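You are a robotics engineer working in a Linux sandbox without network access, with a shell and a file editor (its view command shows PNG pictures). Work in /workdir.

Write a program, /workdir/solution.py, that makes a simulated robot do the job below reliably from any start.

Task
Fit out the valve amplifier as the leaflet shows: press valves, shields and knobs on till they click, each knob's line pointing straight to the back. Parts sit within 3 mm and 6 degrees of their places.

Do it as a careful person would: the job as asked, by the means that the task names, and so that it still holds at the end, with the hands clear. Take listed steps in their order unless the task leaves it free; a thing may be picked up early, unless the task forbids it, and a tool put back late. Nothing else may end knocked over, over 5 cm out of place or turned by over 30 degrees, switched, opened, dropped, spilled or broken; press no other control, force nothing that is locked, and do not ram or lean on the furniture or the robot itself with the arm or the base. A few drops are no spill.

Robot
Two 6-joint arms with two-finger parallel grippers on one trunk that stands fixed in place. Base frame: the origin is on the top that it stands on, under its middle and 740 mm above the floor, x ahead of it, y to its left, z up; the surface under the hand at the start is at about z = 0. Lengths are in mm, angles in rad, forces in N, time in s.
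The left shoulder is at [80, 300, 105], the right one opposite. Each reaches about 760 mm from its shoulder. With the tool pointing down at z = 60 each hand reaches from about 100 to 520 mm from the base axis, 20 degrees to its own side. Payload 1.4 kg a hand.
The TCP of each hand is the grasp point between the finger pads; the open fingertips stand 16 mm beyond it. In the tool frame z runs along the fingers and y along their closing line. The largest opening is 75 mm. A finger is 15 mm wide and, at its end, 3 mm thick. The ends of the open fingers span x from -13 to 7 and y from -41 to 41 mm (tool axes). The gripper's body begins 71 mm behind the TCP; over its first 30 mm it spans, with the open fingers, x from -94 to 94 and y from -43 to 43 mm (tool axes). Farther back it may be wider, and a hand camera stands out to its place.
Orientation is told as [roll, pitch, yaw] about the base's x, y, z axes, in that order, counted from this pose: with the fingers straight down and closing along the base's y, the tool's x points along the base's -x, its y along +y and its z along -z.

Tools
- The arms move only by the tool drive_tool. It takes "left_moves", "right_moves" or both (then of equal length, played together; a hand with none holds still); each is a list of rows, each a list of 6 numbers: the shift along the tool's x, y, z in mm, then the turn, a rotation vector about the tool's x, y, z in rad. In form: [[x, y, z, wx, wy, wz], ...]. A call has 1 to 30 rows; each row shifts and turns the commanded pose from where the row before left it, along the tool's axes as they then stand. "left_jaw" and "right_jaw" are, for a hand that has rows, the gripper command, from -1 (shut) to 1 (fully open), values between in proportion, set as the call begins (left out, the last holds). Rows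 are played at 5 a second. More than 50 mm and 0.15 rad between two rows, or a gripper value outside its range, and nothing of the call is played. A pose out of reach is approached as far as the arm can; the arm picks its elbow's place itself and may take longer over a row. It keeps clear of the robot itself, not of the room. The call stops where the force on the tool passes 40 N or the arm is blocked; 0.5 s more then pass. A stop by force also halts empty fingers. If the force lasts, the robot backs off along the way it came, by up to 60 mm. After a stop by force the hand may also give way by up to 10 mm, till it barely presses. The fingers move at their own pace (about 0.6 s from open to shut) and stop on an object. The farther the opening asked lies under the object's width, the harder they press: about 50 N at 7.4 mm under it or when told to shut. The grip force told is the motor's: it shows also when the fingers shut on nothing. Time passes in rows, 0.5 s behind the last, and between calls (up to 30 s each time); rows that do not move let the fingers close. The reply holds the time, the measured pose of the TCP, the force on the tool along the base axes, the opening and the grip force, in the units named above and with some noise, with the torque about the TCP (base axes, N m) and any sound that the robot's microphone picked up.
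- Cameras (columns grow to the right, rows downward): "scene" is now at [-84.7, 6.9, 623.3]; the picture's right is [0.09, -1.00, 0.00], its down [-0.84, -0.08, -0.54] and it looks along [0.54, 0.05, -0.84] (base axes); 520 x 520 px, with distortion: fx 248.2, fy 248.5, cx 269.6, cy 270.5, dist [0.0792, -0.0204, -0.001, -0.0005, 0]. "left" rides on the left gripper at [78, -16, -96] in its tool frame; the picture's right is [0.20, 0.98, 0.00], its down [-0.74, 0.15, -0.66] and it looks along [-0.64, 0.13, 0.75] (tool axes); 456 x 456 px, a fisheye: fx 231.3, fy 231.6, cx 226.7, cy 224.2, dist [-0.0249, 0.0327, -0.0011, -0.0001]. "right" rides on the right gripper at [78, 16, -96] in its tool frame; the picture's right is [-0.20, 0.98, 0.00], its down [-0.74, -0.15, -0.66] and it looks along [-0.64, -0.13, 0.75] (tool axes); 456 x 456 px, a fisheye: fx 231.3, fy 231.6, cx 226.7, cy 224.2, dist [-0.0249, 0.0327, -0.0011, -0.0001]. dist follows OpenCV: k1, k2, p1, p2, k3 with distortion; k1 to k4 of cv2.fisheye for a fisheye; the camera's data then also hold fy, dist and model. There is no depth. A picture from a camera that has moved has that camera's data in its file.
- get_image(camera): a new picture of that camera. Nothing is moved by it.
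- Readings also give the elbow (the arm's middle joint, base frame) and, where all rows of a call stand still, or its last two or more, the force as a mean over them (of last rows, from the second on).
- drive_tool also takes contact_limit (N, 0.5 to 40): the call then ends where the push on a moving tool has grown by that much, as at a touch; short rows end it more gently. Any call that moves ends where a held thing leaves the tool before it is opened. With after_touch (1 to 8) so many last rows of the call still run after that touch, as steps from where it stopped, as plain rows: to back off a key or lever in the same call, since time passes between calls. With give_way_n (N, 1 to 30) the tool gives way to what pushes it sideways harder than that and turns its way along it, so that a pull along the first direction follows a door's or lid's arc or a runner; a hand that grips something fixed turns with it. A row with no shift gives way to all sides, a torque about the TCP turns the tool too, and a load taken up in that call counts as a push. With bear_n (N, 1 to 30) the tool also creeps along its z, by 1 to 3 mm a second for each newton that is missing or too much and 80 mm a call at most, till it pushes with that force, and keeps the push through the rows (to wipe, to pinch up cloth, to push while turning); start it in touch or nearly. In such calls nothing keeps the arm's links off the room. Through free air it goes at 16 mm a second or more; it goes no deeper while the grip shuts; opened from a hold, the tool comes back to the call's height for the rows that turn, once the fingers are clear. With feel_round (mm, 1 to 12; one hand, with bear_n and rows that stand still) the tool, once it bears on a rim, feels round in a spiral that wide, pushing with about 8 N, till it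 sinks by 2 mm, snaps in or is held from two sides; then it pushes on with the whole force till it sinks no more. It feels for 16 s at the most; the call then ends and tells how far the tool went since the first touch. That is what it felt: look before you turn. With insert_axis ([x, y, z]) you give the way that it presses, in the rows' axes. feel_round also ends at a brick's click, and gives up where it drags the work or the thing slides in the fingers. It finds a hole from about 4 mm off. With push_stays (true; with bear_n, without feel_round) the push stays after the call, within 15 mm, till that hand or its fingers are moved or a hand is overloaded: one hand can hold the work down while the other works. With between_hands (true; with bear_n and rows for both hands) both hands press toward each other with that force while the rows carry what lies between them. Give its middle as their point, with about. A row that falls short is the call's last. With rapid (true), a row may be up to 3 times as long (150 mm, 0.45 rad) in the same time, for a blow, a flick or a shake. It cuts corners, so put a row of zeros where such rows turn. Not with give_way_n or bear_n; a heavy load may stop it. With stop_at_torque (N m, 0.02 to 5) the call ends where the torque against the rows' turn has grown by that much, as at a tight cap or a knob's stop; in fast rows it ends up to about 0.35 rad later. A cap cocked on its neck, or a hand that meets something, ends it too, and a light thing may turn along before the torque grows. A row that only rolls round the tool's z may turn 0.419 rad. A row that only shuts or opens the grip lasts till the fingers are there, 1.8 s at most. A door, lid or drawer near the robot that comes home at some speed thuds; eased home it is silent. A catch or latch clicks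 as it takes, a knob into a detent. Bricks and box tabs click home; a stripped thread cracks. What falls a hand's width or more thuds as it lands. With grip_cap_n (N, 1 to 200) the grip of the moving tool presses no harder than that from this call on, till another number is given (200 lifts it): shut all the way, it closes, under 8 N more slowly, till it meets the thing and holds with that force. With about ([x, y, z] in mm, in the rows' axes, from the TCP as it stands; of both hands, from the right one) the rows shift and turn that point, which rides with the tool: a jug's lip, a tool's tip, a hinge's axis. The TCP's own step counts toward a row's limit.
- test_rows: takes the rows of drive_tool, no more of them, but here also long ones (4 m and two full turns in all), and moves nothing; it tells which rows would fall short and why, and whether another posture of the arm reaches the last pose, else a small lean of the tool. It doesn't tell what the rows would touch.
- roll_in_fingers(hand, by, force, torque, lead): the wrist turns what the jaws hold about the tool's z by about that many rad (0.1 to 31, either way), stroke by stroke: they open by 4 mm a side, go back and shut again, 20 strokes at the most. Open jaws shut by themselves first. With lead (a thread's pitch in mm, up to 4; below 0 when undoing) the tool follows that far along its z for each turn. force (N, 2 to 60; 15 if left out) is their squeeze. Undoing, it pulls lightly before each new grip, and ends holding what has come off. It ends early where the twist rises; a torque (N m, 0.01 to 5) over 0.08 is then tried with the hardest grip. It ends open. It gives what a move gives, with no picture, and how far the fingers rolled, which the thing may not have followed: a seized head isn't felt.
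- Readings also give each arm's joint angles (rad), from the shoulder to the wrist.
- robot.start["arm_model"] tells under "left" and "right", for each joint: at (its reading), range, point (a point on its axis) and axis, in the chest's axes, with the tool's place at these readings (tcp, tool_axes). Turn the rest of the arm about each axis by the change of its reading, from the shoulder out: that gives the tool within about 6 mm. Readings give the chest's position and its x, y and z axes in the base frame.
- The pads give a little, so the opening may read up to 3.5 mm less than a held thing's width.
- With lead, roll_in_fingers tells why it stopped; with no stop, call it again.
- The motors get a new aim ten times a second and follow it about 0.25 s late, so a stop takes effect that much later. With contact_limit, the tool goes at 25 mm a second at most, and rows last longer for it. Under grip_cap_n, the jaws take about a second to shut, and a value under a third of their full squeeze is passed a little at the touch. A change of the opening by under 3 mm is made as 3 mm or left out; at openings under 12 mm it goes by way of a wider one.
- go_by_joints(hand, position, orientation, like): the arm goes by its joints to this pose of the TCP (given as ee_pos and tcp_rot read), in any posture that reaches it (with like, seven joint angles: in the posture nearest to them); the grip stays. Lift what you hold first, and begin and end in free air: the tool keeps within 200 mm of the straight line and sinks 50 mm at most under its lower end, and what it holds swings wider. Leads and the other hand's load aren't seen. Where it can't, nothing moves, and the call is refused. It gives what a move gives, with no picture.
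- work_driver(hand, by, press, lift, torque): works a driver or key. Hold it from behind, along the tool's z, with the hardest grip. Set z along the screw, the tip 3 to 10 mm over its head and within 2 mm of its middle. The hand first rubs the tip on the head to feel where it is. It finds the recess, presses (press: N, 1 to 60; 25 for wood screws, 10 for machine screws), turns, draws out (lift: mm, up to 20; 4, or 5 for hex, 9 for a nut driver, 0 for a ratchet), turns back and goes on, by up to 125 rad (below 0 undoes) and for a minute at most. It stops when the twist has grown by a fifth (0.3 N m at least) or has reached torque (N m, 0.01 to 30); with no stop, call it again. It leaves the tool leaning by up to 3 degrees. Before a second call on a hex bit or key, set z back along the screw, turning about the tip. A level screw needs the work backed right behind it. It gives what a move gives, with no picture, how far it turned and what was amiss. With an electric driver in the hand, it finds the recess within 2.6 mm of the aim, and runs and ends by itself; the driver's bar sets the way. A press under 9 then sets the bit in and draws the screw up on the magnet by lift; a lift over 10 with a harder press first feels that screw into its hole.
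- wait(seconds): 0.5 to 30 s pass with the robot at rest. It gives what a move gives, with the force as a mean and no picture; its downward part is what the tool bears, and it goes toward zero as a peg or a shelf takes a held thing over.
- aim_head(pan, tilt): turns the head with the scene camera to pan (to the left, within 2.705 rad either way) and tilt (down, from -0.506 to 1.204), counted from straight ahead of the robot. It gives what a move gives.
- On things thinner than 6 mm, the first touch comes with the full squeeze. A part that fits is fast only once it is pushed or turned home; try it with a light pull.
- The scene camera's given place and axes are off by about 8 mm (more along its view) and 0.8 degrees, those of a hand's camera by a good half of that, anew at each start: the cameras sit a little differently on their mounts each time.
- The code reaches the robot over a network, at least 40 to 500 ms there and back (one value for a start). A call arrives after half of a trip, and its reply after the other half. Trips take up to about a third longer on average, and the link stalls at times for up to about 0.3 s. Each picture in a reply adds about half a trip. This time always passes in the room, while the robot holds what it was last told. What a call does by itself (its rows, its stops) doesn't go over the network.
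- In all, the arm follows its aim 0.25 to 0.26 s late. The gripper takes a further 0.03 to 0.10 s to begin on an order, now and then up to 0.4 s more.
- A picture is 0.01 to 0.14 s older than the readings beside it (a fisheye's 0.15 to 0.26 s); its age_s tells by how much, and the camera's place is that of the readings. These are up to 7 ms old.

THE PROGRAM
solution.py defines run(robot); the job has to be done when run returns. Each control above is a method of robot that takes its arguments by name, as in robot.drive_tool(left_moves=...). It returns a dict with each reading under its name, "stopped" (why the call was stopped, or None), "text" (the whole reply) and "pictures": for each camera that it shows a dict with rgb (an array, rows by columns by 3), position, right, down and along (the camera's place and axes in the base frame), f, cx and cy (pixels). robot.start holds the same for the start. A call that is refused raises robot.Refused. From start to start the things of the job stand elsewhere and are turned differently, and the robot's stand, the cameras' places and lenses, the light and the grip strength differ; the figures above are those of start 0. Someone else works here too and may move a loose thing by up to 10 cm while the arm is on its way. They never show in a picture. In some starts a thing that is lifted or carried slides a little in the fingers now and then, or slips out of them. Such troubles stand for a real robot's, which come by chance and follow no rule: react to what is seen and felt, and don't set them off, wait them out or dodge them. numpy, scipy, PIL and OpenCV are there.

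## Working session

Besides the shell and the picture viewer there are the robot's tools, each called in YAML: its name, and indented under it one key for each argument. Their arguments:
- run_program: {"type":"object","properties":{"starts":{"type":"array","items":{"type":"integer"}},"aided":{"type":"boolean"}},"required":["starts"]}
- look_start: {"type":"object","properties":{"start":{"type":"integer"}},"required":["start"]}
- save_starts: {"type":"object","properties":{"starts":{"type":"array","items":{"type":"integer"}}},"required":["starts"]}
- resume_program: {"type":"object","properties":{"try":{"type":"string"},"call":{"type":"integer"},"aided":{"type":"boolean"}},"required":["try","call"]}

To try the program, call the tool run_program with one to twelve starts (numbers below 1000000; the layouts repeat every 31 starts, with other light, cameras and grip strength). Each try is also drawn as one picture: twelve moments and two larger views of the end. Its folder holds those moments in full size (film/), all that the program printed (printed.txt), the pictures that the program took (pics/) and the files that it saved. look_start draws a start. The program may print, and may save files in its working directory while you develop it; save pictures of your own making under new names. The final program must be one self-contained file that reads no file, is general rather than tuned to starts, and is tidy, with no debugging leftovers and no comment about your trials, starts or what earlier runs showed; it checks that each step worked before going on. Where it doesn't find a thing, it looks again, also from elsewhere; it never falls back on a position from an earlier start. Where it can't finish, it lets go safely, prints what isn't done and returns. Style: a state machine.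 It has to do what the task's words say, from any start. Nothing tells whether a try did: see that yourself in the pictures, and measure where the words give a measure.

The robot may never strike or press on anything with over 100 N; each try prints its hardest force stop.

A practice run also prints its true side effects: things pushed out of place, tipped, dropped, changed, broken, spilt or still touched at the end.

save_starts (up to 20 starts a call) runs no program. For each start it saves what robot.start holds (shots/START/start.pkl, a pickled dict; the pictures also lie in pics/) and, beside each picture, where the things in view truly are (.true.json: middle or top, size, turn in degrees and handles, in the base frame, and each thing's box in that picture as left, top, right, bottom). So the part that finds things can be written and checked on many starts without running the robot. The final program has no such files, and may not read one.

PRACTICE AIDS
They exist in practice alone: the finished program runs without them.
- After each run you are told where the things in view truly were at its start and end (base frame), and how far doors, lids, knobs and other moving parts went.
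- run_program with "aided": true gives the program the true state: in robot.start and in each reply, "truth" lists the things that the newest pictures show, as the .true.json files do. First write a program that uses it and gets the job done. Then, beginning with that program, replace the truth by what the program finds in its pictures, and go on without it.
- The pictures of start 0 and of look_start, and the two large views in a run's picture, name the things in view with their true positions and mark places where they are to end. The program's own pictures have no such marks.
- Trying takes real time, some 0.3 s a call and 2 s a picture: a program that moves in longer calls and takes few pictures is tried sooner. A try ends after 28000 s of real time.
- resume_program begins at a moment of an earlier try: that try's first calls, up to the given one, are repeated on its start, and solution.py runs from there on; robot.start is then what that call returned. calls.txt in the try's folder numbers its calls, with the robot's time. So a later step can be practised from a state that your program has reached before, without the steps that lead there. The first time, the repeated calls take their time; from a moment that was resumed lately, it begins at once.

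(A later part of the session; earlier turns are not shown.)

```bash
cd /workdir && cat src/e_parts.py src/f_sight.py src/f_table.py
```

```text
# ---------------------------------------------------------------- the parts

SPINS = pose(turn(2, np.arange(0, 360, 10) * DEG))


class Grip:
    """Grasps of one width, as poses of the tool in a part's frame, with what they cost and whether they suit a seat."""

    def __init__(self, width, force, grasps, costs, fitting):
        self.width, self.force, self.grasps, self.costs, self.fitting = width, force, SPINS @ grasps[:, None], costs, fitting


def grip_across(width, heights):
    height, tilt, depth = (g.ravel() for g in np.meshgrid(heights, np.arange(-180, 180, 7.5) * DEG, (0, 6, 11)))
    return Grip(width, 50, pose(tool_axes(0, tilt), height[:, None] * EZ) @ pose(p=3 * EX - depth[:, None] * EZ),
                0.15 * depth + 0.08 * np.abs(height - heights[0]) + 3 * np.square(tilt - 0.1).clip(max=1),
                (height - (16 - depth) * np.cos(tilt) - 7.5 * np.abs(np.sin(tilt)) > 5.4) & (np.abs(tilt) < 68 * DEG))


def grip_by_ends(length):
    side, depth = (g.ravel() for g in np.meshgrid((-1, 1), (5, 8, 11)))
    return Grip(length, 12, pose(turn(0, side * np.pi / 2), length / 2 * EZ) @ pose(p=2 * EX - depth[:, None] * EZ),
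                0.15 * depth, side == 0)


class Kind:
    """A kind of part. Its frame sits in its foot, with z along its axis and, on a knob, x along its line.

    width is what the fingers meet at the given heights. Above its seat, the foot is carried at lift and lands on a
    rim at entry; if it has found its way in, the trial push takes it below sunk. A push of snap takes it home, and after
    one of least it stands well enough to be let go and taken again."""

    def __init__(self, name, length, radius, width, heights, levels, pushes):
        self.name, self.length, self.radius = name, length, radius
        (self.lift, self.entry, self.sunk), (self.trial, self.least, self.snap) = levels, pushes
        self.across, self.by_ends = grip_across(width, heights), grip_by_ends(length) if length < 68 else None


RECTIFIER = Kind('rectifier', 89, 19, 37, (52, 58), (22, 11, 10), (12, 15, 26))
POWER = Kind('power valve', 85, 16, 29.5, (56, 48, 66), (22, 11, 10), (12, 15, 26))
PREAMP = Kind('preamp valve', 58, 10.5, 21, (36, 28, 44, 20), (18, 7.5, 6.5), (17, 20, 20))
SHIELD = Kind('shield', 62, 14, 28, (44, 32, 53, 18), (66, 6, 3.5), (9, 0, 25))
KNOB = Kind('knob', 18, 13.5, 21, (11.5, 13.5, 15.5), (24, 13, 11), (0, 22, 22))
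KINDS = [RECTIFIER, POWER, PREAMP, SHIELD, KNOB]


class Part:
    def __init__(self, kind, T, tries=0):
        self.kind, self.T, self.tries = kind, T, tries

    @property
    def axis(self):
        return self.T[:3, 2]

    @property
    def ends(self):
        return apply(self.T, [[0, 0, 0], [0, 0, self.kind.length]])

    @property
    def centre(self):
        return self.ends.mean(0)

    @property
    def tilt(self):
        return np.arccos(np.clip(self.T[2, 2], -1, 1))

    def placed(self, centre, axis):
        R = swing(self.axis, axis) @ self.T[:3, :3]
        return Part(self.kind, pose(R, centre - self.kind.length / 2 * axis))

    def changed(self, change):
        return Part(self.kind, change @ self.T)

    def spun(self, angle):
        return Part(self.kind, self.T @ pose(turn(2, angle)))

    def flipped(self):
        return Part(self.kind, self.T @ pose(turn(0, np.pi), self.kind.length * EZ))

    def stands_at(self, seat):
        return self.kind is seat.kind and self.tilt < 15 * DEG and norm((self.ends[0] - seat.ends[0])[:2]) < 6

    def solid(self):
        return Rod(*self.ends, self.kind.radius)

    def blocks(self, seat):
        return self.solid().distance(seat.balls()[:, :3]).min() < seat.kind.radius

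    def balls(self):
        r, length = self.kind.radius, self.kind.length
        return np.column_stack([apply(self.T, np.outer(np.linspace(0.6 * r, length - 0.6 * r, 5), EZ)), [r] * 5])


def seats(kind, places, height):
    return [Part(kind, pose(p=[x, y, DECK + height])) for x, y, _ in places]


# The leaflet's steps; within each, the seats that are farthest from the parts come first.
STEPS = [seats(RECTIFIER, LARGE_SOCKETS[:1], 0.5), seats(POWER, LARGE_SOCKETS[:0:-1], 0.5),
         seats(PREAMP, SMALL_SOCKETS[::-1], 0), seats(SHIELD, SMALL_SOCKETS, 1), seats(KNOB, SHAFTS, 2)]
SEATS = [seat for step in STEPS for seat in step]


# ---------------------------------------------------------------- seeing parts
# A small convolutional network looks at cuts of a picture, scaled to PIXEL mm. It answers to parts that stand about
# upright in the cut: each cell of 4 by 4 pixels tells which kind of part it lies on, where that part's foot and top
# are, and how unsure it is of these four numbers.

PIXEL = 0.8
BLOCK = [(288, 32), (32, 32)]
LAYERS = [(108, 16), (64, 32), *BLOCK, (128, 32), *BLOCK * 5, (32, 14)]
DILATIONS = ((1, 1), (2, 2), (4, 1), (2, 1))


def neighbours(x, step=(1, 1)):
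    (height, width, _), (down, across) = x.shape, step
    x = np.pad(x, ((down, down), (across, across), (0, 0)))
    return np.concatenate([x[i * down:, j * across:][:height, :width] for i in range(3) for j in range(3)], -1)


def halved(x):
    return np.concatenate([x[i::2, j::2] for i in (0, 1) for j in (0, 1)], -1)


def network(x, weights):
    layers = iter(weights)

    def dense(x):
        matrix = next(layers)
        return (x.reshape(-1, x.shape[-1]) @ matrix[1:] + matrix[0]).reshape(*x.shape[:2], -1)

    def residual(x, step=(1, 1)):
        return x + dense(np.maximum(dense(neighbours(x, step)), 0))

    fine = residual(dense(halved(np.maximum(dense(neighbours(halved(x))), 0))))
    coarse = dense(halved(np.maximum(fine, 0)))
    for step in DILATIONS:
        coarse = residual(coarse, step)
    return dense(np.maximum(residual(fine + coarse.repeat(2, 0).repeat(2, 1)), 0))


def cell_grid(shape, step, pad=0):
    rows, columns = ((np.arange(-pad, size // step + pad) + 0.5) * step - size / 2 for size in shape)
    return PIXEL * np.stack(np.meshgrid(columns, rows), -1)


Find = namedtuple('Find', 'share kind view rays')


class Cut:
    """What the network makes of a view round a target. Places in a cut are in mm, on a plane through the target."""

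    def __init__(self, view, target, up, shape, mirrors=(1,)):
        along = unit(target - view.eye)
        right = unit(np.cross(along, up))
        self.view, self.target, self.axes = view, target, np.column_stack([right, np.cross(along, right), along])
        pixels = view.project(self.points(cell_grid(shape, 8, 1))).astype(np.float32)
        pixels = cv2.resize(pixels, None, fx=8, fy=8)[8:-8, 8:-8]
        image = np.log(cv2.remap(view.rgb, pixels, None, cv2.INTER_LINEAR) + np.float32(10)) - view.level
        y = np.concatenate([network(image[:, ::m], WEIGHTS)[:, ::m] * np.where(np.isin(range(14), (6, 8)), m, 1)
                            for m in mirrors]).reshape(-1, 14)
        odds = np.exp(y[:, :6] - y[:, :6].max(1, keepdims=True))
        odds = (odds / odds.sum(1, keepdims=True))[:, 1:]
        kept, cells = odds.sum(1) > 0.1, np.tile(cell_grid(shape, 4).reshape(-1, 1, 2), (len(mirrors), 1, 1))
        self.odds = odds[kept] / len(mirrors)
        self.votes = cells[kept] + 8 * PIXEL * y[kept, 6:10].reshape(-1, 2, 2)
        self.variances = np.square(PIXEL * np.exp(y[kept, 10:].clip(-2, 4))).reshape(-1, 2, 2)

    def points(self, places):
        return self.target + places @ self.axes[:, :2].T

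    def places(self, points):
        seen = (points - self.view.eye) @ self.axes
        return seen[..., :2] / seen[..., 2:] * norm(self.target - self.view.eye)

    def gather(self, kind, ends):
        """Where the cells that vote for about these ends put them, the variances, and how much of the part shows."""
        for reach in (11, 6, 3):
            miss = (np.square(self.votes - ends) / (reach ** 2 + 4 * self.variances)).sum((1, 2))
            share = self.odds[:, KINDS.index(kind)] * np.exp(-miss / 2)
            weights = share[:, None, None] / self.variances
            total = weights.sum(0) + 1e-4
            ends = ends + (weights * (self.votes - ends)).sum(0) / total
        radius = 0.85 * kind.radius
        area = radius * (np.pi * radius + 2 * norm(ends[1] - ends[0]) * max(1 - 1.2 * kind.radius / kind.length, 0.5))
        return ends, 12 / total + 0.04, min(share.sum() * (4 * PIXEL) ** 2 / area, 1.0)

    def finds(self):
        """All that looks like a part."""
        for kind, odds in zip(KINDS, self.odds.T):
            votes, sureness = self.votes[odds > 0.4], 1 / self.variances[odds > 0.4].sum((1, 2))
            while len(votes) > 10:
                first = votes[sureness.argmax()]
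                ends, _, share = self.gather(kind, first)
                if share > 0.3:
                    yield Find(share, kind, self.view, unit(self.points(ends) - self.view.eye))
                others = np.minimum(*(norm((votes - e).mean(1)) for e in (first, ends))) > kind.radius
                votes, sureness = votes[others], sureness[others]


class Sighting:
    """Where a view shows the ends of a part that is expected about there."""

    def __init__(self, view, part):
        self.cut = Cut(view, part.centre, part.axis, (144, 80), (1, -1))
        self.ends, variances, self.share = self.cut.gather(part.kind, self.cut.places(part.ends))
        covariance = np.diag(variances.ravel() / min(2 * self.share + 1e-3, 1) ** 2) + view.doubt ** 2 * np.tile(np.eye(2), (2, 2))
        self.whiten = np.linalg.inv(np.linalg.cholesky(covariance))

    def misfit(self, ends):
        return self.whiten @ (self.cut.places(ends) - self.ends).ravel()


def shows(view, point, farthest=380):
    return 50 < norm(point - view.eye) < farthest and view.inside(view.project(point), 8)


def best_fit(misfit, x):
    return least_squares(lambda x: np.concatenate([x, *misfit(x)]), x, loss='soft_l1', f_scale=2, ftol=1e-3).x


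def refined(part, views, spread, rounds=3):
    """The part as the views show it, free to turn and shift by about spread; and each view's support."""
    frame, x, spread = pose(p=part.centre), np.zeros(6), np.multiply(spread, [DEG] * 3 + [1] * 3)
    local, views, support = part.changed(inv(frame)), [view for view in views if shows(view, part.centre)], np.zeros(0)
    for _ in range(rounds if views else 0):
        sightings, before = [Sighting(view, part) for view in views], part

        def misfit(x):
            ends = apply(nudged(frame, x * spread), local.ends)
            return [sighting.misfit(ends) for sighting in sightings]

        x = best_fit(misfit, x)
        part = local.changed(nudged(frame, x * spread))
        support = np.array([sighting.share for sighting in sightings]) / (1 + (norm(np.array(misfit(x))) / 6) ** 2)
        if norm(part.ends - before.ends).max() < 1:
            break
    return part, support


def line_angle(view, knob):
    """How far a knob's line is turned from the knob's x, and how much this reading is worth."""
    grey = view.rgb.mean(2, dtype=np.float32)

    def strips(angle, centre, along, across):
        axes = knob.T[:3, :3] @ turn(2, angle)[..., None, None, :, :]
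        points = centre + axes[..., 0] * along[:, None, None] + axes[..., 1] * across[:, None]
        return sample(grey, view.project(points), cv2.INTER_CUBIC).clip(0) + 6

    angles, across = np.arange(-180, 180, 5) * DEG, np.arange(-3.5, 3.6, 0.5)
    seen = np.log(strips(angles, knob.ends[1], np.arange(2.5, 8.6, 0.75), across))
    darkness = (np.minimum(seen[..., :-8], seen[..., 8:]) - (seen[..., 3:-5] + 2 * seen[..., 4:-4] + seen[..., 5:-3]) / 4).mean(1)
    k, j = np.unravel_index(darkness.argmax(), darkness.shape)
    angle, centre = angles[k], knob.ends[1] + knob.spun(angles[k]).T[:3, 1] * across[j + 4]
    along, across = np.arange(0, 11, 0.25), np.linspace(-2.3, 2.3, 21)
    for _ in range(5):
        seen = strips(angle, centre, along, across)
        flanks = seen[:, [0, -1]]
        ink = (1 - seen / np.linspace(*flanks.T, len(across)).T) * np.exp(-np.square(across / 0.9) / 2)
        usual = max(np.median(ink[10:35].sum(1)), 0.1)
        clean = (ink.sum(1) > 0.6 * usual) & (np.abs(np.log(flanks / np.median(flanks[10:35], 0))).max(1) < 0.3)
        weights = np.sqrt(np.convolve(np.convolve(clean, np.ones(5), 'same') > 4, np.ones(3), 'same') + 1e-6)
        slope, shift = np.polyfit(along, (1.5 * ink @ across / usual).clip(-1, 1), 1, w=weights)
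        centre, angle = centre + knob.spun(angle).T[:3, 1] * shift, angle + slope
    facing = unit(view.eye - knob.ends[1]) @ knob.axis
    return wrap(angle), facing ** 4 * (facing > 0.35 and darkness.max() > 0.25 and clean.sum() > 14)


def with_line(knob, views):
    """A knob with its x along the line that most of the views show, and how much their readings are worth."""
    angles, worth = np.array([(0.0, 1e-3)] + [line_angle(view, knob) for view in views if shows(view, knob.centre, 260)]).T
    apart = wrap(angles - angles[:, None])
    weights = worth * (np.abs(apart) < 6 * DEG)
    k = weights.sum(1).argmax()
    return knob.spun(angles[k] + np.average(apart[k], weights=weights[k])), weights[k].sum()


class Hold:
    """How a part sits in the fingers, in the tool's frame: a guess, improved by all that was seen since it last slid.

    The watcher's views also tell how far the hand is from where it is taken to be; aimed is the part with that added."""

    def __init__(self, part):
        self.part = self.aimed = part
        self.loosen(2, 1.3)

    def loosen(self, angle, shift):
        """Takes the present estimate as the guess, good to so many degrees and mm."""
        part, askew = self.part, self.part.kind.length / 40 * DEG
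        self.guess = part.placed(part.centre * [1, 0, 1], unit(part.axis * [1, abs(part.axis[1]) > 4 * DEG, 1]))
        self.spread, self.own, self.outside = np.array([askew, angle * DEG, askew, shift, 0.7, shift]), [], {}

    def see(self, own, outside=None, post=0):
        """Takes in a view of the hand's own camera, and one from a post of the watcher."""
        doubt, outside, own = own.doubt, outside and outside.within(own.tool), own.within(own.tool)
        own.doubt = 0.3
        for attempt in range(3):
            before, latest = self.part, Sighting(own, self.part)
            if not attempt and latest.share < 0.4 and self.finds_turned(own, latest.share):
                continue
            if self.own and latest.share > 0.3 and norm(self.own[-1].misfit(latest.cut.points(latest.ends))) > 4.5:
                self.loosen(6, 2.5)
            if outside and shows(outside, self.part.centre):
                self.outside[post] = Sighting(outside, self.aimed)
            self.fit(self.own[-2:] + [latest], doubt)
            if norm(self.part.ends - before.ends).max() < 1:
                break
        self.own.append(latest)
        if self.part.kind is KNOB:
            angle, worth = line_angle(own, self.part)
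            angle *= (worth > 0) * (1 if abs(angle) > 10 * DEG else 0.3 * np.sqrt(worth))
            self.guess, self.part, self.aimed = (part.spun(angle) for part in (self.guess, self.part, self.aimed))

    def finds_turned(self, own, share):
        """Tries the part turned in the fingers, and end for end."""
        ways = [self.part.changed(pose(turn(1, angle * DEG))) for angle in (-50, -25, 25, 50)] + [self.part.flipped()]
        shares = [Sighting(own, way).share for way in ways]
        if max(shares) > share + 0.3:
            self.part = self.aimed = ways[np.argmax(shares)]
            self.loosen(12, 4)
        return max(shares) > share + 0.3

    def fit(self, own, doubt):
        def misfit(x):
            ends = apply(nudged(np.eye(4), x[:6] * self.spread), self.guess.ends)
            return [sighting.misfit(ends) / np.sqrt(len(own)) for sighting in own] + \
                [sighting.misfit(ends + doubt * x[6:]) for sighting in self.outside.values()]

        x = best_fit(misfit, np.zeros(9))
        self.part = self.guess.changed(nudged(np.eye(4), x[:6] * self.spread))
        self.aimed = self.part.changed(pose(p=doubt * x[6:]))


# ---------------------------------------------------------------- what is on the table

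BOARD, BOARD_HALF = 9.0, np.array([80, 95])
COLLARS = [(np.array([x, y, BOARD]), radius) for x, radius in ((42, 15), (-28, 11)) for y in (-62, 0, 62)]
TILES = level_grid((-165, -440), (165, 440), 110, 0.0).reshape(-1, 3)
# Where parts that haven't been found yet may be.
UNSEEN = [block([-200, -480, 0], [200, 450, 64]), block([-85, 195, 0], [85, 395, 100]), block([-97, -171, 0], [96, 171, 95])]


def locate_board(views, side):
    """The pose of the wooden board on one side of the amplifier, or None."""
    def outline(x, y):
        outside = np.maximum(np.abs(x) - BOARD_HALF[0], np.abs(y) - BOARD_HALF[1])
        return np.sign(-outside) * (np.abs(outside) < 10)

    grid, total, weights = level_grid((-150, 295 * side - 160), (150, 295 * side + 160), 2.0, BOARD), 0, 1e-9
    for view in views:
        pixels = view.project(grid)
        r, g, b = np.moveaxis(np.log(sample(view.rgb, pixels) + np.float32(4)), -1, 0)
        weight = view.inside(pixels) * (g > view.level - 0.6) * (r - g < 0.65) * unit(view.eye - grid)[..., 2] ** 8
        total, weights = total + weight * (r - g), weights + weight
    score, T = best_outline(total / weights, grid, outline, BOARD_HALF + 26, np.arange(-12, 12.1, 1))
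    return T if score > 0.15 else None


def crossings(kind, finds):
    """Parts of a kind where the finds of two views cross, those that most views agree on first."""
    shares, _, views, rays = zip(*[find for find in finds if find.kind is kind])
    eyes, rays = np.array([view.eye for view in views])[:, None], np.array(rays)
    i, j = np.nonzero(np.triu(norm(eyes - eyes[:, 0]) > 30))
    normal = np.cross(rays[i], rays[j])
    p, q = (eyes[a] + rays[a] * ((np.cross(eyes[j] - eyes[i], rays[b]) * normal).sum(-1) / (norm(normal) ** 2 + 1e-9))[..., None]
            for a, b in ((i, j), (j, i)))
    ends = (p + q) / 2
    ends = ends[(norm(p - q).max(1) < 7) & (np.abs(norm(ends[:, 1] - ends[:, 0]) - kind.length) < 5 + 0.15 * kind.length)
                & (ends[..., 2].min(1) > -12) & (ends[..., 2].min(1) < DECK + 60)]
    agreement = np.reshape([norm(np.cross(pair - eyes, rays)).max(1) < 6 for pair in ends], (-1, len(rays))) * shares
    votes = sum(agreement[:, [other is view for other in views]].max(1) for view in set(views))
    return [Part(kind, np.eye(4)).placed((foot + top) / 2, unit(top - foot)) for foot, top in ends[np.argsort(-votes)]]


class Table:
    """What is known of the things round the amplifier."""

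    def __init__(self, world):
        self.fixed = AMPLIFIER + LEADS + [LEAFLET, Rod(*apply(inv(world), [[-15, 0, 0], [-85, 0, 620]]), 70)]
        self.boards, self.loose, self.fitted, self.mistaken = {}, [], [], []

    def things(self, but=None):
        collars = [Rod(*apply(self.boards[1], [at, at + 12 * EZ]), radius) for at, radius in COLLARS if 1 in self.boards]
        return self.fixed + collars + [part.solid() for part in self.loose + self.fitted if part is not but]

    def solids(self, but=None):
        return self.things(but) + [Box(T @ pose(p=BOARD / 2 * EZ), [*BOARD_HALF, BOARD / 2]) for T in self.boards.values()]

    def ground(self, point):
        if (np.abs(point[:2]) < [96, 171]).all():
            return DECK
        return BOARD * any((np.abs(apply(inv(T), point)[:2]) < BOARD_HALF).all() for T in self.boards.values())

    def has_room_for(self, place, things):
        """Whether a place is on one level, and well clear of the things."""
        ends, radius = place.ends, place.kind.radius
        rim = (ends[:, None] + (radius + 14) * SPINS[::9, :3, 0]).reshape(-1, 3)
        return (np.abs(ends[:, :2]) < [190, 385]).all() and gaps(ends * [1, 1, 0] + 50 * EZ, 0, things, 60).min() > 36 and \
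            all(thing.distance(ends).min() > radius + 20 for thing in things) and len(set(map(self.ground, rim))) == 1

    def lacking(self, *kinds):
        return sum(seat.kind in kinds for seat in SEATS) - sum(part.kind in kinds for part in self.loose + self.fitted)

    def plain_views(self, part, views):
        """Those of the views that should show a part well."""
        solids = [solid for solid in self.solids(part) if solid.distance(part.centre) > 0]
        return [view for view in views if shows(view, part.centre, 270) and view.inside(view.project(part.ends), 20).all() and
                unhidden(view.eye, part.balls()[1::2, :3], solids + [view.hand]).all()]

    def settled(self, part, views):
        """The part as the views show it, and their support; one that is nearly upright or level rests just so."""
        part, support = refined(part, views, (25, 25, 25, 10, 10, 10), 4)
        kind, floor = part.kind, self.ground(part.centre)
        if part.tilt < (13 if kind is KNOB else 7) * DEG:
            axis, height = EZ, floor + kind.length / 2
        elif abs(part.axis[2]) < 0.08 and kind is not KNOB:
            axis, height = unit(part.axis * [1, 1, 0]), floor + kind.radius
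        else:
            return part, support
        if floor < DECK and abs(part.centre[2] - height) < 6:
            return refined(part.placed([*part.centre[:2], height], axis), views, (0.05, 0.05, 10, 5, 5, 0.05), 1)
        return part, support

    def any_way_up(self, part, views):
        """Like settled, but a part that isn't upright is also tried end for end, and a knob upright.

        Also tells by how much support the best way beats any that is unlike it."""
        ways = [self.settled(part, views)]
        part = ways[0][0]
        if part.tilt > 40 * DEG:
            ways.append(self.settled(part.flipped(), views))
        if part.kind is KNOB and part.tilt > 1 * DEG:
            ways.append(self.settled(part.placed(part.centre, EZ), views))
        part, support = max(ways, key=lambda way: way[1].sum())
        return part, support, support.sum() - max([0] + [s.sum() for other, s in ways if other.axis @ part.axis < 0.7])

    def finds_in(self, view):
        """What looks like a part in a view, each thing once."""
        finds, kept = [], []
        for target in [tile + (self.ground(tile) + 25) * EZ for tile in TILES]:
            if shows(view, target, 310):
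                for up in frame_along(unit(target - view.eye), EZ) @ turn(2, np.arange(0, 360, 40) * DEG) @ EX:
                    finds += Cut(view, target, up, (192, 192)).finds()
        for find in sorted(finds, key=lambda find: -find.share):
            if all(norm(find.rays - other.rays).max() > 0.03 for other in kept if other.kind is find.kind):
                kept.append(find)
        return kept[:40]

    def find_parts(self, finds, views, lenient=False):
        """Adds those of the parts that are still lacking which several of the views agree on."""
        found = []
        for kind in [kind for kind in KINDS if self.lacking(kind) and any(find.kind is kind for find in finds)]:
            known = self.loose + self.fitted + ([] if lenient else self.mistaken)
            tried = [part.centre for part in known if part.kind is kind]
            enough = len(tried) + self.lacking(kind) + 3
            for guess in crossings(kind, finds):
                if len(tried) < enough and all(norm(guess.centre - centre) > 1.2 * kind.radius for centre in tried):
                    tried.append(guess.centre)
                    near = sorted((v for v in views if shows(v, guess.centre)), key=lambda v: norm(v.eye - guess.centre))[:6]
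                    part, support, _ = self.any_way_up(guess, near)
                    if np.sort(support)[:-1].sum() > (0.3 if lenient else 0.6) and -5 < part.centre[2] - self.ground(part.centre) < 65:
                        found.append((support.sum() / (len(support) + 3), part))
        for _, part in sorted(found, key=lambda pair: -pair[0]):
            if self.lacking(part.kind) and all(other.solid().distance(part.centre) > 3 for other in self.loose + self.fitted
                                               if (other.kind, part.kind) != (PREAMP, SHIELD)):
                self.loose.append(part)
```

```bash
cd /workdir && cat src/d_arm.py src/g_plan.py
```

```text
# ---------------------------------------------------------------- the arms

class Setback(Exception):
    """A step did not work; the state machine looks again and tries anew."""


class NoWay(Setback):
    """An arm can't get somewhere; it has touched nothing."""


class Arm:
    """One arm: its readings, its command, and moves that make up for the friction in its joints."""
    STIFFNESS = np.array([80, 80, 80, 10, 10, 10.0])
    MOST_LEAD = 0.26

    def __init__(self, robot, name, world):
        self.robot, self.name, self.side = robot, name, SIDE[name]
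        self.root = pose(p=[60, 300 * self.side, 0])
        self.cal = Calibration(self.side, inv(world) @ self.root)
        self.rest = solve_joints(pose(tool_axes(0.9 * self.side, 0.6), turn(2, 0.9 * self.side) @ [260, 0, 250]))
        self.slack, self.q = np.zeros(6), self.joints_in(robot.start)
        self.command, self.correction, self.clicked, self.popped = self.q, np.eye(4), False, False
        self.note(robot.start)

    def joints_in(self, reply):
        R = Rotation.from_euler('xyz', reply[self.name + '_tcp_rot']).as_matrix() @ DOWN
        return solve_joints(inv(self.root) @ pose(R, reply[self.name + '_ee_pos']))

    def pass_through(self, q):
        self.slack, self.q = (self.slack + (q - self.q) / Calibration.MEAN[12:18]).clip(-1, 1), q

    def note(self, reply):
        self.reply = reply
        self.pass_through(self.joints_in(reply))
        self.opening = reply[self.name + '_width']
        self.clicked |= 'snap' in reply['text'] or 'click' in reply['text']
        self.popped |= 'heard: pop' in reply['text']

    @property
    def T(self):
        return self.correction @ self.cal.frames(self.q, self.slack)[6]

    def readings_for(self, T, slack=0.0):
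        return self.cal.readings_for(inv(self.correction) @ T, slack)

    @staticmethod
    def friction(q):
        """How far each joint stays behind its command when it moves up, and when it moves down."""
        torque = gravity_torque(links(q))
        width = [6, 5, 1, 12, 9, 11.5] + np.abs(torque) * [0, 1.8, 3.1, 6, 12, 0]
        return 1e-3 * (np.array([width, -width]) - torque * [0, 0.3, 0.5, 1, 7, 0])

    def look(self, pushing=False):
        """A picture of the hand's camera. Where the print shows, it gives the camera's pose, and a free arm learns from it."""
        picture = self.robot.get_image(camera=self.name)['pictures'][self.name]
        T, slope = self.cal.camera(self.q, self.slack)
        view, spread = View(picture, T), slope @ self.cal.covariance @ slope.T + self.cal.NOISE * (40 if pushing else 1)
        for doubt in (1, 10):
            tracked, view.patches, information = track_print(view, doubt * spread)
            if view.patches >= 5:
                view.T = tracked
                break
        if view.patches >= 8 and not pushing:
            self.cal.learn(self.q, self.slack, tracked, information)
        if view.patches >= 5 and not pushing:
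            self.correction = tracked @ inv(self.cal.camera(self.q, self.slack)[0])
        view.arm, view.tool = self, view.T @ inv(self.cal.mount)
        view.hand = placed_cluster(view.tool, hand_spheres(self.side, self.opening))
        view.doubt = 0.35 if view.patches >= 8 else 0.7 if view.patches >= 5 else 3.0 if pushing else 1.4
        return view

    def rows(self, commands):
        """Rows that lead through joint commands, in whole tenths of a mm and mrad, and the command that they end at."""
        aim, rows = links(self.command)[6], []
        for goal in links(np.reshape(commands, (-1, 6)))[:, 6]:
            step = inv(aim) @ goal
            shift, spin = step[:3, 3].round(1), rotvec(step[:3, :3]).round(3)
            rows.append([*map(float, shift), *map(float, spin)])
            aim = aim @ pose(rot(spin), shift)
        return rows, solve_joints(aim)

    def play(self, commands, still=0, opening=None, **options):
        """Plays joint commands as rows, then some rows that stand still."""
        if opening is not None:
            options[self.name + '_jaw'] = float(np.clip(opening / 37.5 - 1, -1, 1))
        while True:
            batch, commands = commands[:28], commands[28:]
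            rows, last = self.rows(batch)
            reply = self.robot.drive_tool(**options, **{self.name + '_moves': rows + [[0.0] * 6] * still * (not commands)})
            stopped = reply['stopped'] or 'out of reach' in reply['text'] and 'out of reach'
            if len(batch) > 3 and not stopped:
                self.pass_through(self.joints_in(reply) + batch[-4] - batch[-1])
            self.note(reply)
            self.command = self.q if stopped else last
            if stopped:
                raise (Setback if reply['stopped'] else NoWay)(f'the {self.name} arm was stopped: {stopped}')
            if not commands:
                return

    def commands_along(self, way, pace):
        """Commands at most pace mm apart that take the joints along a way, each leading by its friction."""
        way, steps = [self.q, *way[1:]], []
        for a, b in zip(way, way[1:]):
            turning = norm((b - a)[[0, 4, 5]]) + abs((b - a)[1:4].sum())
            count = int(max(travel(b - a) / pace, turning / 0.09)) + 1
            steps += list(np.linspace(a, b, count + 1)[1:])
        lead, commands = self.command - self.q, []
        for a, b in zip([self.q] + steps, steps):
            lead = lead + (np.where(b > a, *self.friction(b)) - lead) * np.minimum(np.abs(b - a) / 0.003, 1) ** 2
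            commands.append(b + lead)
        return self.within_limits(commands)

    def within_limits(self, commands):
        """The commands, kept inside the joints' ranges and split into steps that a row can take."""
        commands, steps = list(np.clip(commands, JOINT_LOW + 0.02, JOINT_HIGH - 0.02)), []
        for a, b, row in zip([self.command] + commands, commands, np.array(self.rows(commands)[0])):
            steps += list(np.linspace(a, b, int(max(norm(row[:3]) / 45, norm(row[3:]) / 0.135)) + 2)[1:])
        return steps

    def can_follow(self, way):
        commands = self.commands_along(way, 30)
        picked = commands[::-1][::len(commands) // 30 + 1][::-1]
        return 'short' not in self.robot.test_rows(**{self.name + '_moves': self.rows(picked)[0]})['text']

    def follow(self, way, pace=30, **options):
        commands = self.commands_along(way, pace)
        if travel(way[-1] - self.q) > 150:
            self.correction = np.eye(4)
        self.play(commands, 2, **options)
        if len(commands) > 2 and travel(way[-1] - way[-2]) > 20:
            self.recall_command(commands[-1] - commands[-2])

    def glide(self, way, **options):
        """Follows a way through free air, at whose end the command can't be farther off than the friction holds it."""
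        for _ in range(3):
            self.follow(way, **options)
            up, down = self.friction(self.q)
            self.command = self.q + (self.command - self.q).clip(down - 0.004, up + 0.004)
            if travel(way[-1] - self.q) < 9:
                return
            way = [self.q, way[-1]]

    def line(self, T, start=None):
        """Joint angles along the straight line of the tool to T."""
        start = self.T if start is None else start
        shift, spin = T[:3, 3] - start[:3, 3], rotvec(T[:3, :3] @ start[:3, :3].T)
        fractions = np.linspace(0, 1, int(max(norm(shift) / 8, norm(spin) / 0.06)) + 2)
        poses = np.array([pose(rot(f * spin) @ start[:3, :3], start[:3, 3] + f * shift) for f in fractions])
        q = self.readings_for(poses)
        if joint_margin(q).min() < -0.15:
            raise NoWay(f'the {self.name} arm does not reach that far')
        return list(self.readings_for(poses, np.sign(q[-1] - q[-2])))

    def settle(self, T, within):
        """Straight moves till the tool is that near to T; it must get at least half as near."""
        for attempt in range(3):
            gap = inv(self.T) @ T
            miss = norm(gap[:3, 3]) + 40 * norm(rotvec(gap[:3, :3]))
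            if miss < within * (1 + attempt / 2):
                return
            self.follow(self.line(T), pace=5)
        if norm((self.T - T)[:3, 3]) > 2 * within:
            raise Setback(f'the {self.name} hand does not get to its place')

    def lead_to_move(self, direction):
        """The lead at which joints move in a direction; for direction 0, the middle of their friction."""
        up, down = self.friction(self.q)
        return (up + down) / 2 + direction * (up - down) / 2

    def recall_command(self, step):
        """Rows only tell steps, so the reckoned command drifts; joints that have just moved show where it truly is."""
        miss = self.command - self.q - self.lead_to_move(np.sign(step))
        self.command = self.command - 0.35 * miss.clip(-0.02, 0.02) * (np.abs(step) > 0.006)

    def slope(self, point):
        return jacobian(self.cal.frames(self.q), apply(self.T, point))[:3]

    def wrist_step(self, point, goal):
        """Turns of the shoulder and the wrist that bring a point of the tool to the goal, and the wrist's share in mm."""
        slope, step = self.slope(point), np.zeros(6)
        step[[1, 3, 4]] = np.linalg.solve(slope[:, [1, 3, 4]], goal - apply(self.T, point))
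        return step, (step * norm(slope.T))[3:5]

    def aim(self, point, goal, within=0.4, tries=10):
        """Turns the wrist till the shoulder alone would lower the point onto the goal; gives the miss that is left."""
        extra = np.zeros(6)
        for attempt in range(tries + 1):
            step, miss = self.wrist_step(point, goal)
            if np.abs(miss).max() < within or attempt == tries:
                return norm(miss)
            step[1], step[3:5] = 0, step[3:5] * (np.abs(miss) > 0.8 * within)
            before, direction = self.q, np.sign(step)
            self.step_to(self.q + step + self.lead_to_move(direction) + extra * (direction * extra > 0))
            short = step - (self.q - before)
            extra = np.where(direction * short > 0, extra * (direction * extra > 0) + short, 0)
            self.recall_command(self.q - before)

    def step_to(self, command, rows=1):
        self.play(self.within_limits(list(np.linspace(self.command, command, rows + 1)[1:])), still=2)

    def raised(self, T, point, rise):
        """The tool's pose from which the shoulder alone lowers a point of it by rise, to end at T."""
        q = self.readings_for(T)
        q[1] += rise / jacobian(self.cal.frames(q), apply(T, point))[2, 1]
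        return self.correction @ self.cal.frames(q)[6]

    def push(self, T, point, force):
        """Pushes down with a point of the tool, which keeps its height and otherwise takes the pose T."""
        q = self.readings_for(moved(T, (apply(self.T, point) - apply(T, point))[2] * EZ), self.slack)
        self.step_to(q + self.lead_to_move(0) + self.push_lead(q, apply(self.T, point), force), 3)

    def push_till_click(self, T, point, forces):
        with suppress(Setback):
            for force in forces:
                if not self.clicked:
                    self.push(T, point, force)

    def relax(self):
        self.step_to(self.q + self.lead_to_move(0), 4)

    def sink(self, point, height):
        """Takes a point of the tool to a height by the shoulder alone; all other joints rest in their friction."""
        step = np.eye(6)[1] * (height - apply(self.T, point)[2]) / self.slope(point)[2, 1]
        self.step_to(self.q + self.lead_to_move(np.sign(step)))
        self.step_to(self.command + step, int(abs(height - apply(self.T, point)[2]) / 2.5) + 1)

    def push_lead(self, q, point, force):
        """The lead that makes the joints at q push straight down with a force, at a point of the world."""
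        frames = self.cal.frames(q)
        return -force * jacobian(frames, np.asarray(point))[..., 2, :] / 1000 * (1 / self.STIFFNESS + self.cal.values[6:12])

    def push_limit(self, q, point):
        """The hardest push that the joints at q can lead by."""
        lead = self.push_lead(q, point, 1.0)
        spare = np.where(lead > 0, JOINT_HIGH - q, q - JOINT_LOW) - 0.04
        return (spare.clip(0, self.MOST_LEAD) / (np.abs(lead) + 1e-9)).min(-1)

    def grip(self, opening, force=200):
        self.play([], still=1, opening=opening, grip_cap_n=force)

    def solids(self, q=None, opening=None, margin=18.0):
        """The arm as an obstacle."""
        frames = self.cal.frames(self.q if q is None else q)
        groups = [(frames[link], balls) for link, balls in LINK_SPHERES.items()]
        groups.append((frames[6], hand_spheres(self.side, self.opening if opening is None else opening)))
        return [placed_cluster(T, balls, margin) for T, balls in groups]


# ---------------------------------------------------------------- planning

BACK_OFF = 48.0
HARDEST_PUSH = 34.0
COST_OF_REGRASP = 9.0


def backed(T, distance=BACK_OFF):
    return T @ pose(p=-distance * EZ)


def room_at(space, tool, lift):
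    """For tool poses (n, 4, 4): about the least room in mm, up to 9, while the hand comes, goes and lifts."""
    least, left = np.full(len(tool), 9.0), np.arange(len(tool))
    for T in (tool, backed(tool), moved(tool, lift * EZ), backed(tool, 20), moved(tool, lift / 2 * EZ)):
        if len(left):
            q = space.arm.readings_for(T[left])
            hand, room = space.gaps(q)
            hand = (hand + 3 * (space.hand[:, 3] < 3.2)).min(1)
            least[left] = np.min([least[left], 100 * (joint_margin(q) - 0.04), hand, room], 0)
            left = left[least[left] > 0]
    return least


class Plan:
    """An arm takes a part with a grasp (the tool in the part's frame) to a goal, its seat or a resting place."""

    def __init__(self, planner, cost, arm, grasp, goal, goal_grasp):
        self.part, self.grip, self.opening = planner.part, planner.grip, planner.opening
        self.cost, self.arm, self.grasp = cost, arm, grasp
        self.goal, self.goal_tool, self.seat = goal, goal.T @ goal_grasp, goal if goal in SEATS else None


class Costs:
    """What it costs an arm to hold a part at a place, for lack of room and, at a seat, of strength; by grasp and spin.

    The values take the room for granted until a grasp has been checked."""

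    def __init__(self, space, place, grasps, least_push):
        self.space, self.place, self.grasps, self.checked = space, place, grasps, np.zeros(len(grasps), bool)
        arm, kind, tool = space.arm, place.kind, place.T @ grasps
        bulk = space.hand[space.hand[:, 3] > 12]
        able = (tool[..., 2, 2] < 0) & ((tool[..., 2, :3] @ bulk[:, :3].T - bulk[:, 3]).min(-1) + tool[..., 2, 3] > 0)
        q = solve_joints(inv(arm.cal.base) @ tool[able])
        costs = np.where(joint_margin(q) > 0, 1.4, np.inf)
        if place in SEATS:
            q, foot = arm.readings_for(tool[able][costs < np.inf]), place.ends[0]
            limit, leads = arm.push_limit(q, foot), np.abs(arm.push_lead(q, foot, kind.snap)[:, 3:]).clip(max=0.25)
            costs[costs < np.inf] += np.where(limit < least_push, np.inf, COST_OF_REGRASP * (limit < kind.snap + 2)) \
                + 8 * leads.sum(1) + 10 * (0.3 - joint_margin(q)).clip(0)
        self.values = np.full(able.shape, np.inf, np.float32)
        self.values[able] = costs

    def check(self, rows):
        new = np.zeros_like(self.checked)
        new[rows] = ~self.checked[rows]
        new, self.checked = new[:, None] & (self.values < np.inf), self.checked | new
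        room = room_at(self.space, self.place.T @ self.grasps[new], self.place.kind.lift if self.place in SEATS else 24)
        self.values[new] += np.where(room > 0, 14 / (room.clip(0) + 1) - 1.4, np.inf)


class Planner:
    """Plans for one part, taken with a grip whose fingers are that far open; each arm has a list of obstacles."""

    def __init__(self, table, obstacles, part, grip, opening, rng):
        self.table, self.part, self.kind, self.grip, self.opening, self.rng = table, part, part.kind, grip, opening, rng
        self.spaces, self.known = {arm: Space(arm, solids, opening) for arm, solids in obstacles.items()}, {}
        self.liking = grip.costs[:, None] + rng.uniform(0, 2 * max(part.tries - 2, 0), grip.grasps.shape[:2])

    def costs(self, arm, place):
        if (arm, place) not in self.known:
            least = self.kind.snap if self.part.stands_at(place) else self.kind.least + 1
            self.known[arm, place] = Costs(self.spaces[arm], place, self.grip.grasps, least)
        return self.known[arm, place]

    def leg(self, arm, part, goal, checked=True):
        """The best plan with one grasp at both places. The spin is kept for a knob's seat and for a part that is there."""
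        start, end = self.costs(arm, part), self.costs(arm, goal)
        keyed = goal in SEATS and (self.kind is KNOB or part.stands_at(goal))
        fixed = self.liking + np.where(self.grip.fitting | (goal not in SEATS), 0, np.inf)[:, None]
        while True:
            total = fixed + start.values + (end.values if keyed else end.values.min(1, keepdims=True))
            best = total.min(1).argsort()[:12]
            grasp, spin = best[0], total[best[0]].argmin()
            if not checked or total[grasp, spin] == np.inf or start.checked[grasp] and end.checked[grasp]:
                grasps, cost = self.grip.grasps[grasp], total[grasp, spin] + norm(part.centre - arm.cal.base[:3, 3]) / 100
                return Plan(self, cost, arm, grasps[spin], goal, grasps[spin if keyed else end.values[grasp].argmin()])
            start.check(best)
            end.check(best[(start.values[best] < np.inf).any(1)])

    def direct(self, seats, part, checked=True):
        """The best plan to one of the seats, of which the first are preferred."""
        plans = [(self.leg(arm, part, seat, checked), k) for k, seat in enumerate(seats) for arm in self.spaces]
        return min(plans, key=lambda pair: pair[0].cost + 2 * pair[1])[0]

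    def resting_places(self, arm):
        """Free places within easy reach, with the part upright if it can stand, else lying."""
        kind, rng, things = self.kind, self.rng, self.table.things(self.part)
        tilts = [90] if kind not in (SHIELD, KNOB) else [0, 0, 0, 90] if kind is SHIELD else [0, 0, 30, 30, 90]
        for _ in range(3000):
            spot = arm.cal.base[:3, 3] * [1, 1, 0] + turn(2, rng.uniform(-1.1, 1.1)) @ [rng.uniform(220, 420), 0, 0]
            tilt = rng.choice(tilts) * DEG
            height = self.table.ground(spot) + kind.radius * np.sin(tilt)
            place = Part(kind, pose(turn(2, rng.uniform(-np.pi, np.pi)) @ turn(1, tilt), spot + height * EZ))
            if height < DECK and self.table.has_room_for(place, things):
                yield place

    def by_way_of_rest(self, then, seats, count):
        """The first leg of the best way over a resting place, with the cost of the whole; the planner then plans the second."""
        def way(arm, place, checked):
            first = self.leg(arm, self.part, place, checked)
            if first.cost < np.inf:
                first.cost += min(then.direct(seats, place, checked).cost, 60 + 10 * place.tilt + norm(place.centre) / 50) - 4
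            for planner in (self, then):
                planner.known = {key: costs for key, costs in planner.known.items() if key[1] is not place}
            return first

        for arm in self.spaces:
            self.costs(arm, self.part).check(slice(None))
        arms = [arm for arm in self.spaces if (self.costs(arm, self.part).values < np.inf).any()]
        hopes = [way(arm, place, False) for arm in arms for place in islice(self.resting_places(arm), count)]
        best = None
        for k, hope in enumerate(sorted(hopes, key=lambda plan: plan.cost)):
            if hope.cost + 2 + 0.4 * k < (best.cost if best else np.inf):
                plan = way(hope.arm, hope.goal, True)
                best = min(plan, best or plan, key=lambda plan: plan.cost)
        return best

    def onward(self, plan, grasp, goals):
        """The plan anew for the part as it is now held, to the first of the goals that it can be brought to; or None."""
        for goal in goals:
            grasps = (SPINS[:1] if self.kind is KNOB and goal in SEATS else SPINS) @ grasp
            likeness = ((goal.T @ grasps)[:, :3, :3] * plan.goal_tool[:3, :3]).sum((1, 2))
            costs = Costs(self.spaces[plan.arm], goal, grasps[None], self.kind.least - 1)
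            costs.check([0])
            costs = costs.values[0] + 6 * np.sqrt((3 - likeness).clip(0))
            if costs.min() < np.inf:
                return Plan(self, costs.min(), plan.arm, grasp, goal, grasps[costs.argmin()])
        return None


def viewpoints(arm, obstacles, target, rng, distance, steepness, avoid=(), count=6000):
    """Joint angles and camera places from which an arm sees a target, ahead of its fingers and unhidden."""
    up = rng.uniform(steepness, 1, count)
    towards = (turn(2, rng.uniform(-np.pi, np.pi, count)) @ np.stack([np.sqrt(1 - up ** 2), 0 * up, up], 1)[..., None])[..., 0]
    eyes = target + towards * rng.uniform(*distance, (count, 1))
    axes = frame_along(-towards, rng.normal(size=(count, 3)))
    axes = axes @ turn(1, rng.uniform(-0.25, 0.25, count)) @ turn(0, -rng.uniform(0.3, 0.6, count))
    tool = pose(axes, eyes) @ inv(arm.cal.mount)
    kept = np.flatnonzero(joint_margin(solve_joints(inv(arm.cal.base) @ tool)) > 0.12)[:600]
    if not len(kept):
        return np.zeros((0, 6)), np.zeros((0, 3))
    q, eyes = arm.readings_for(tool[kept]), eyes[kept]
    clear = (Space(arm, [*obstacles, *avoid]).clearances(q).min(1) > 22) & unhidden(eyes, target, obstacles)
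    return q[clear], eyes[clear]
```

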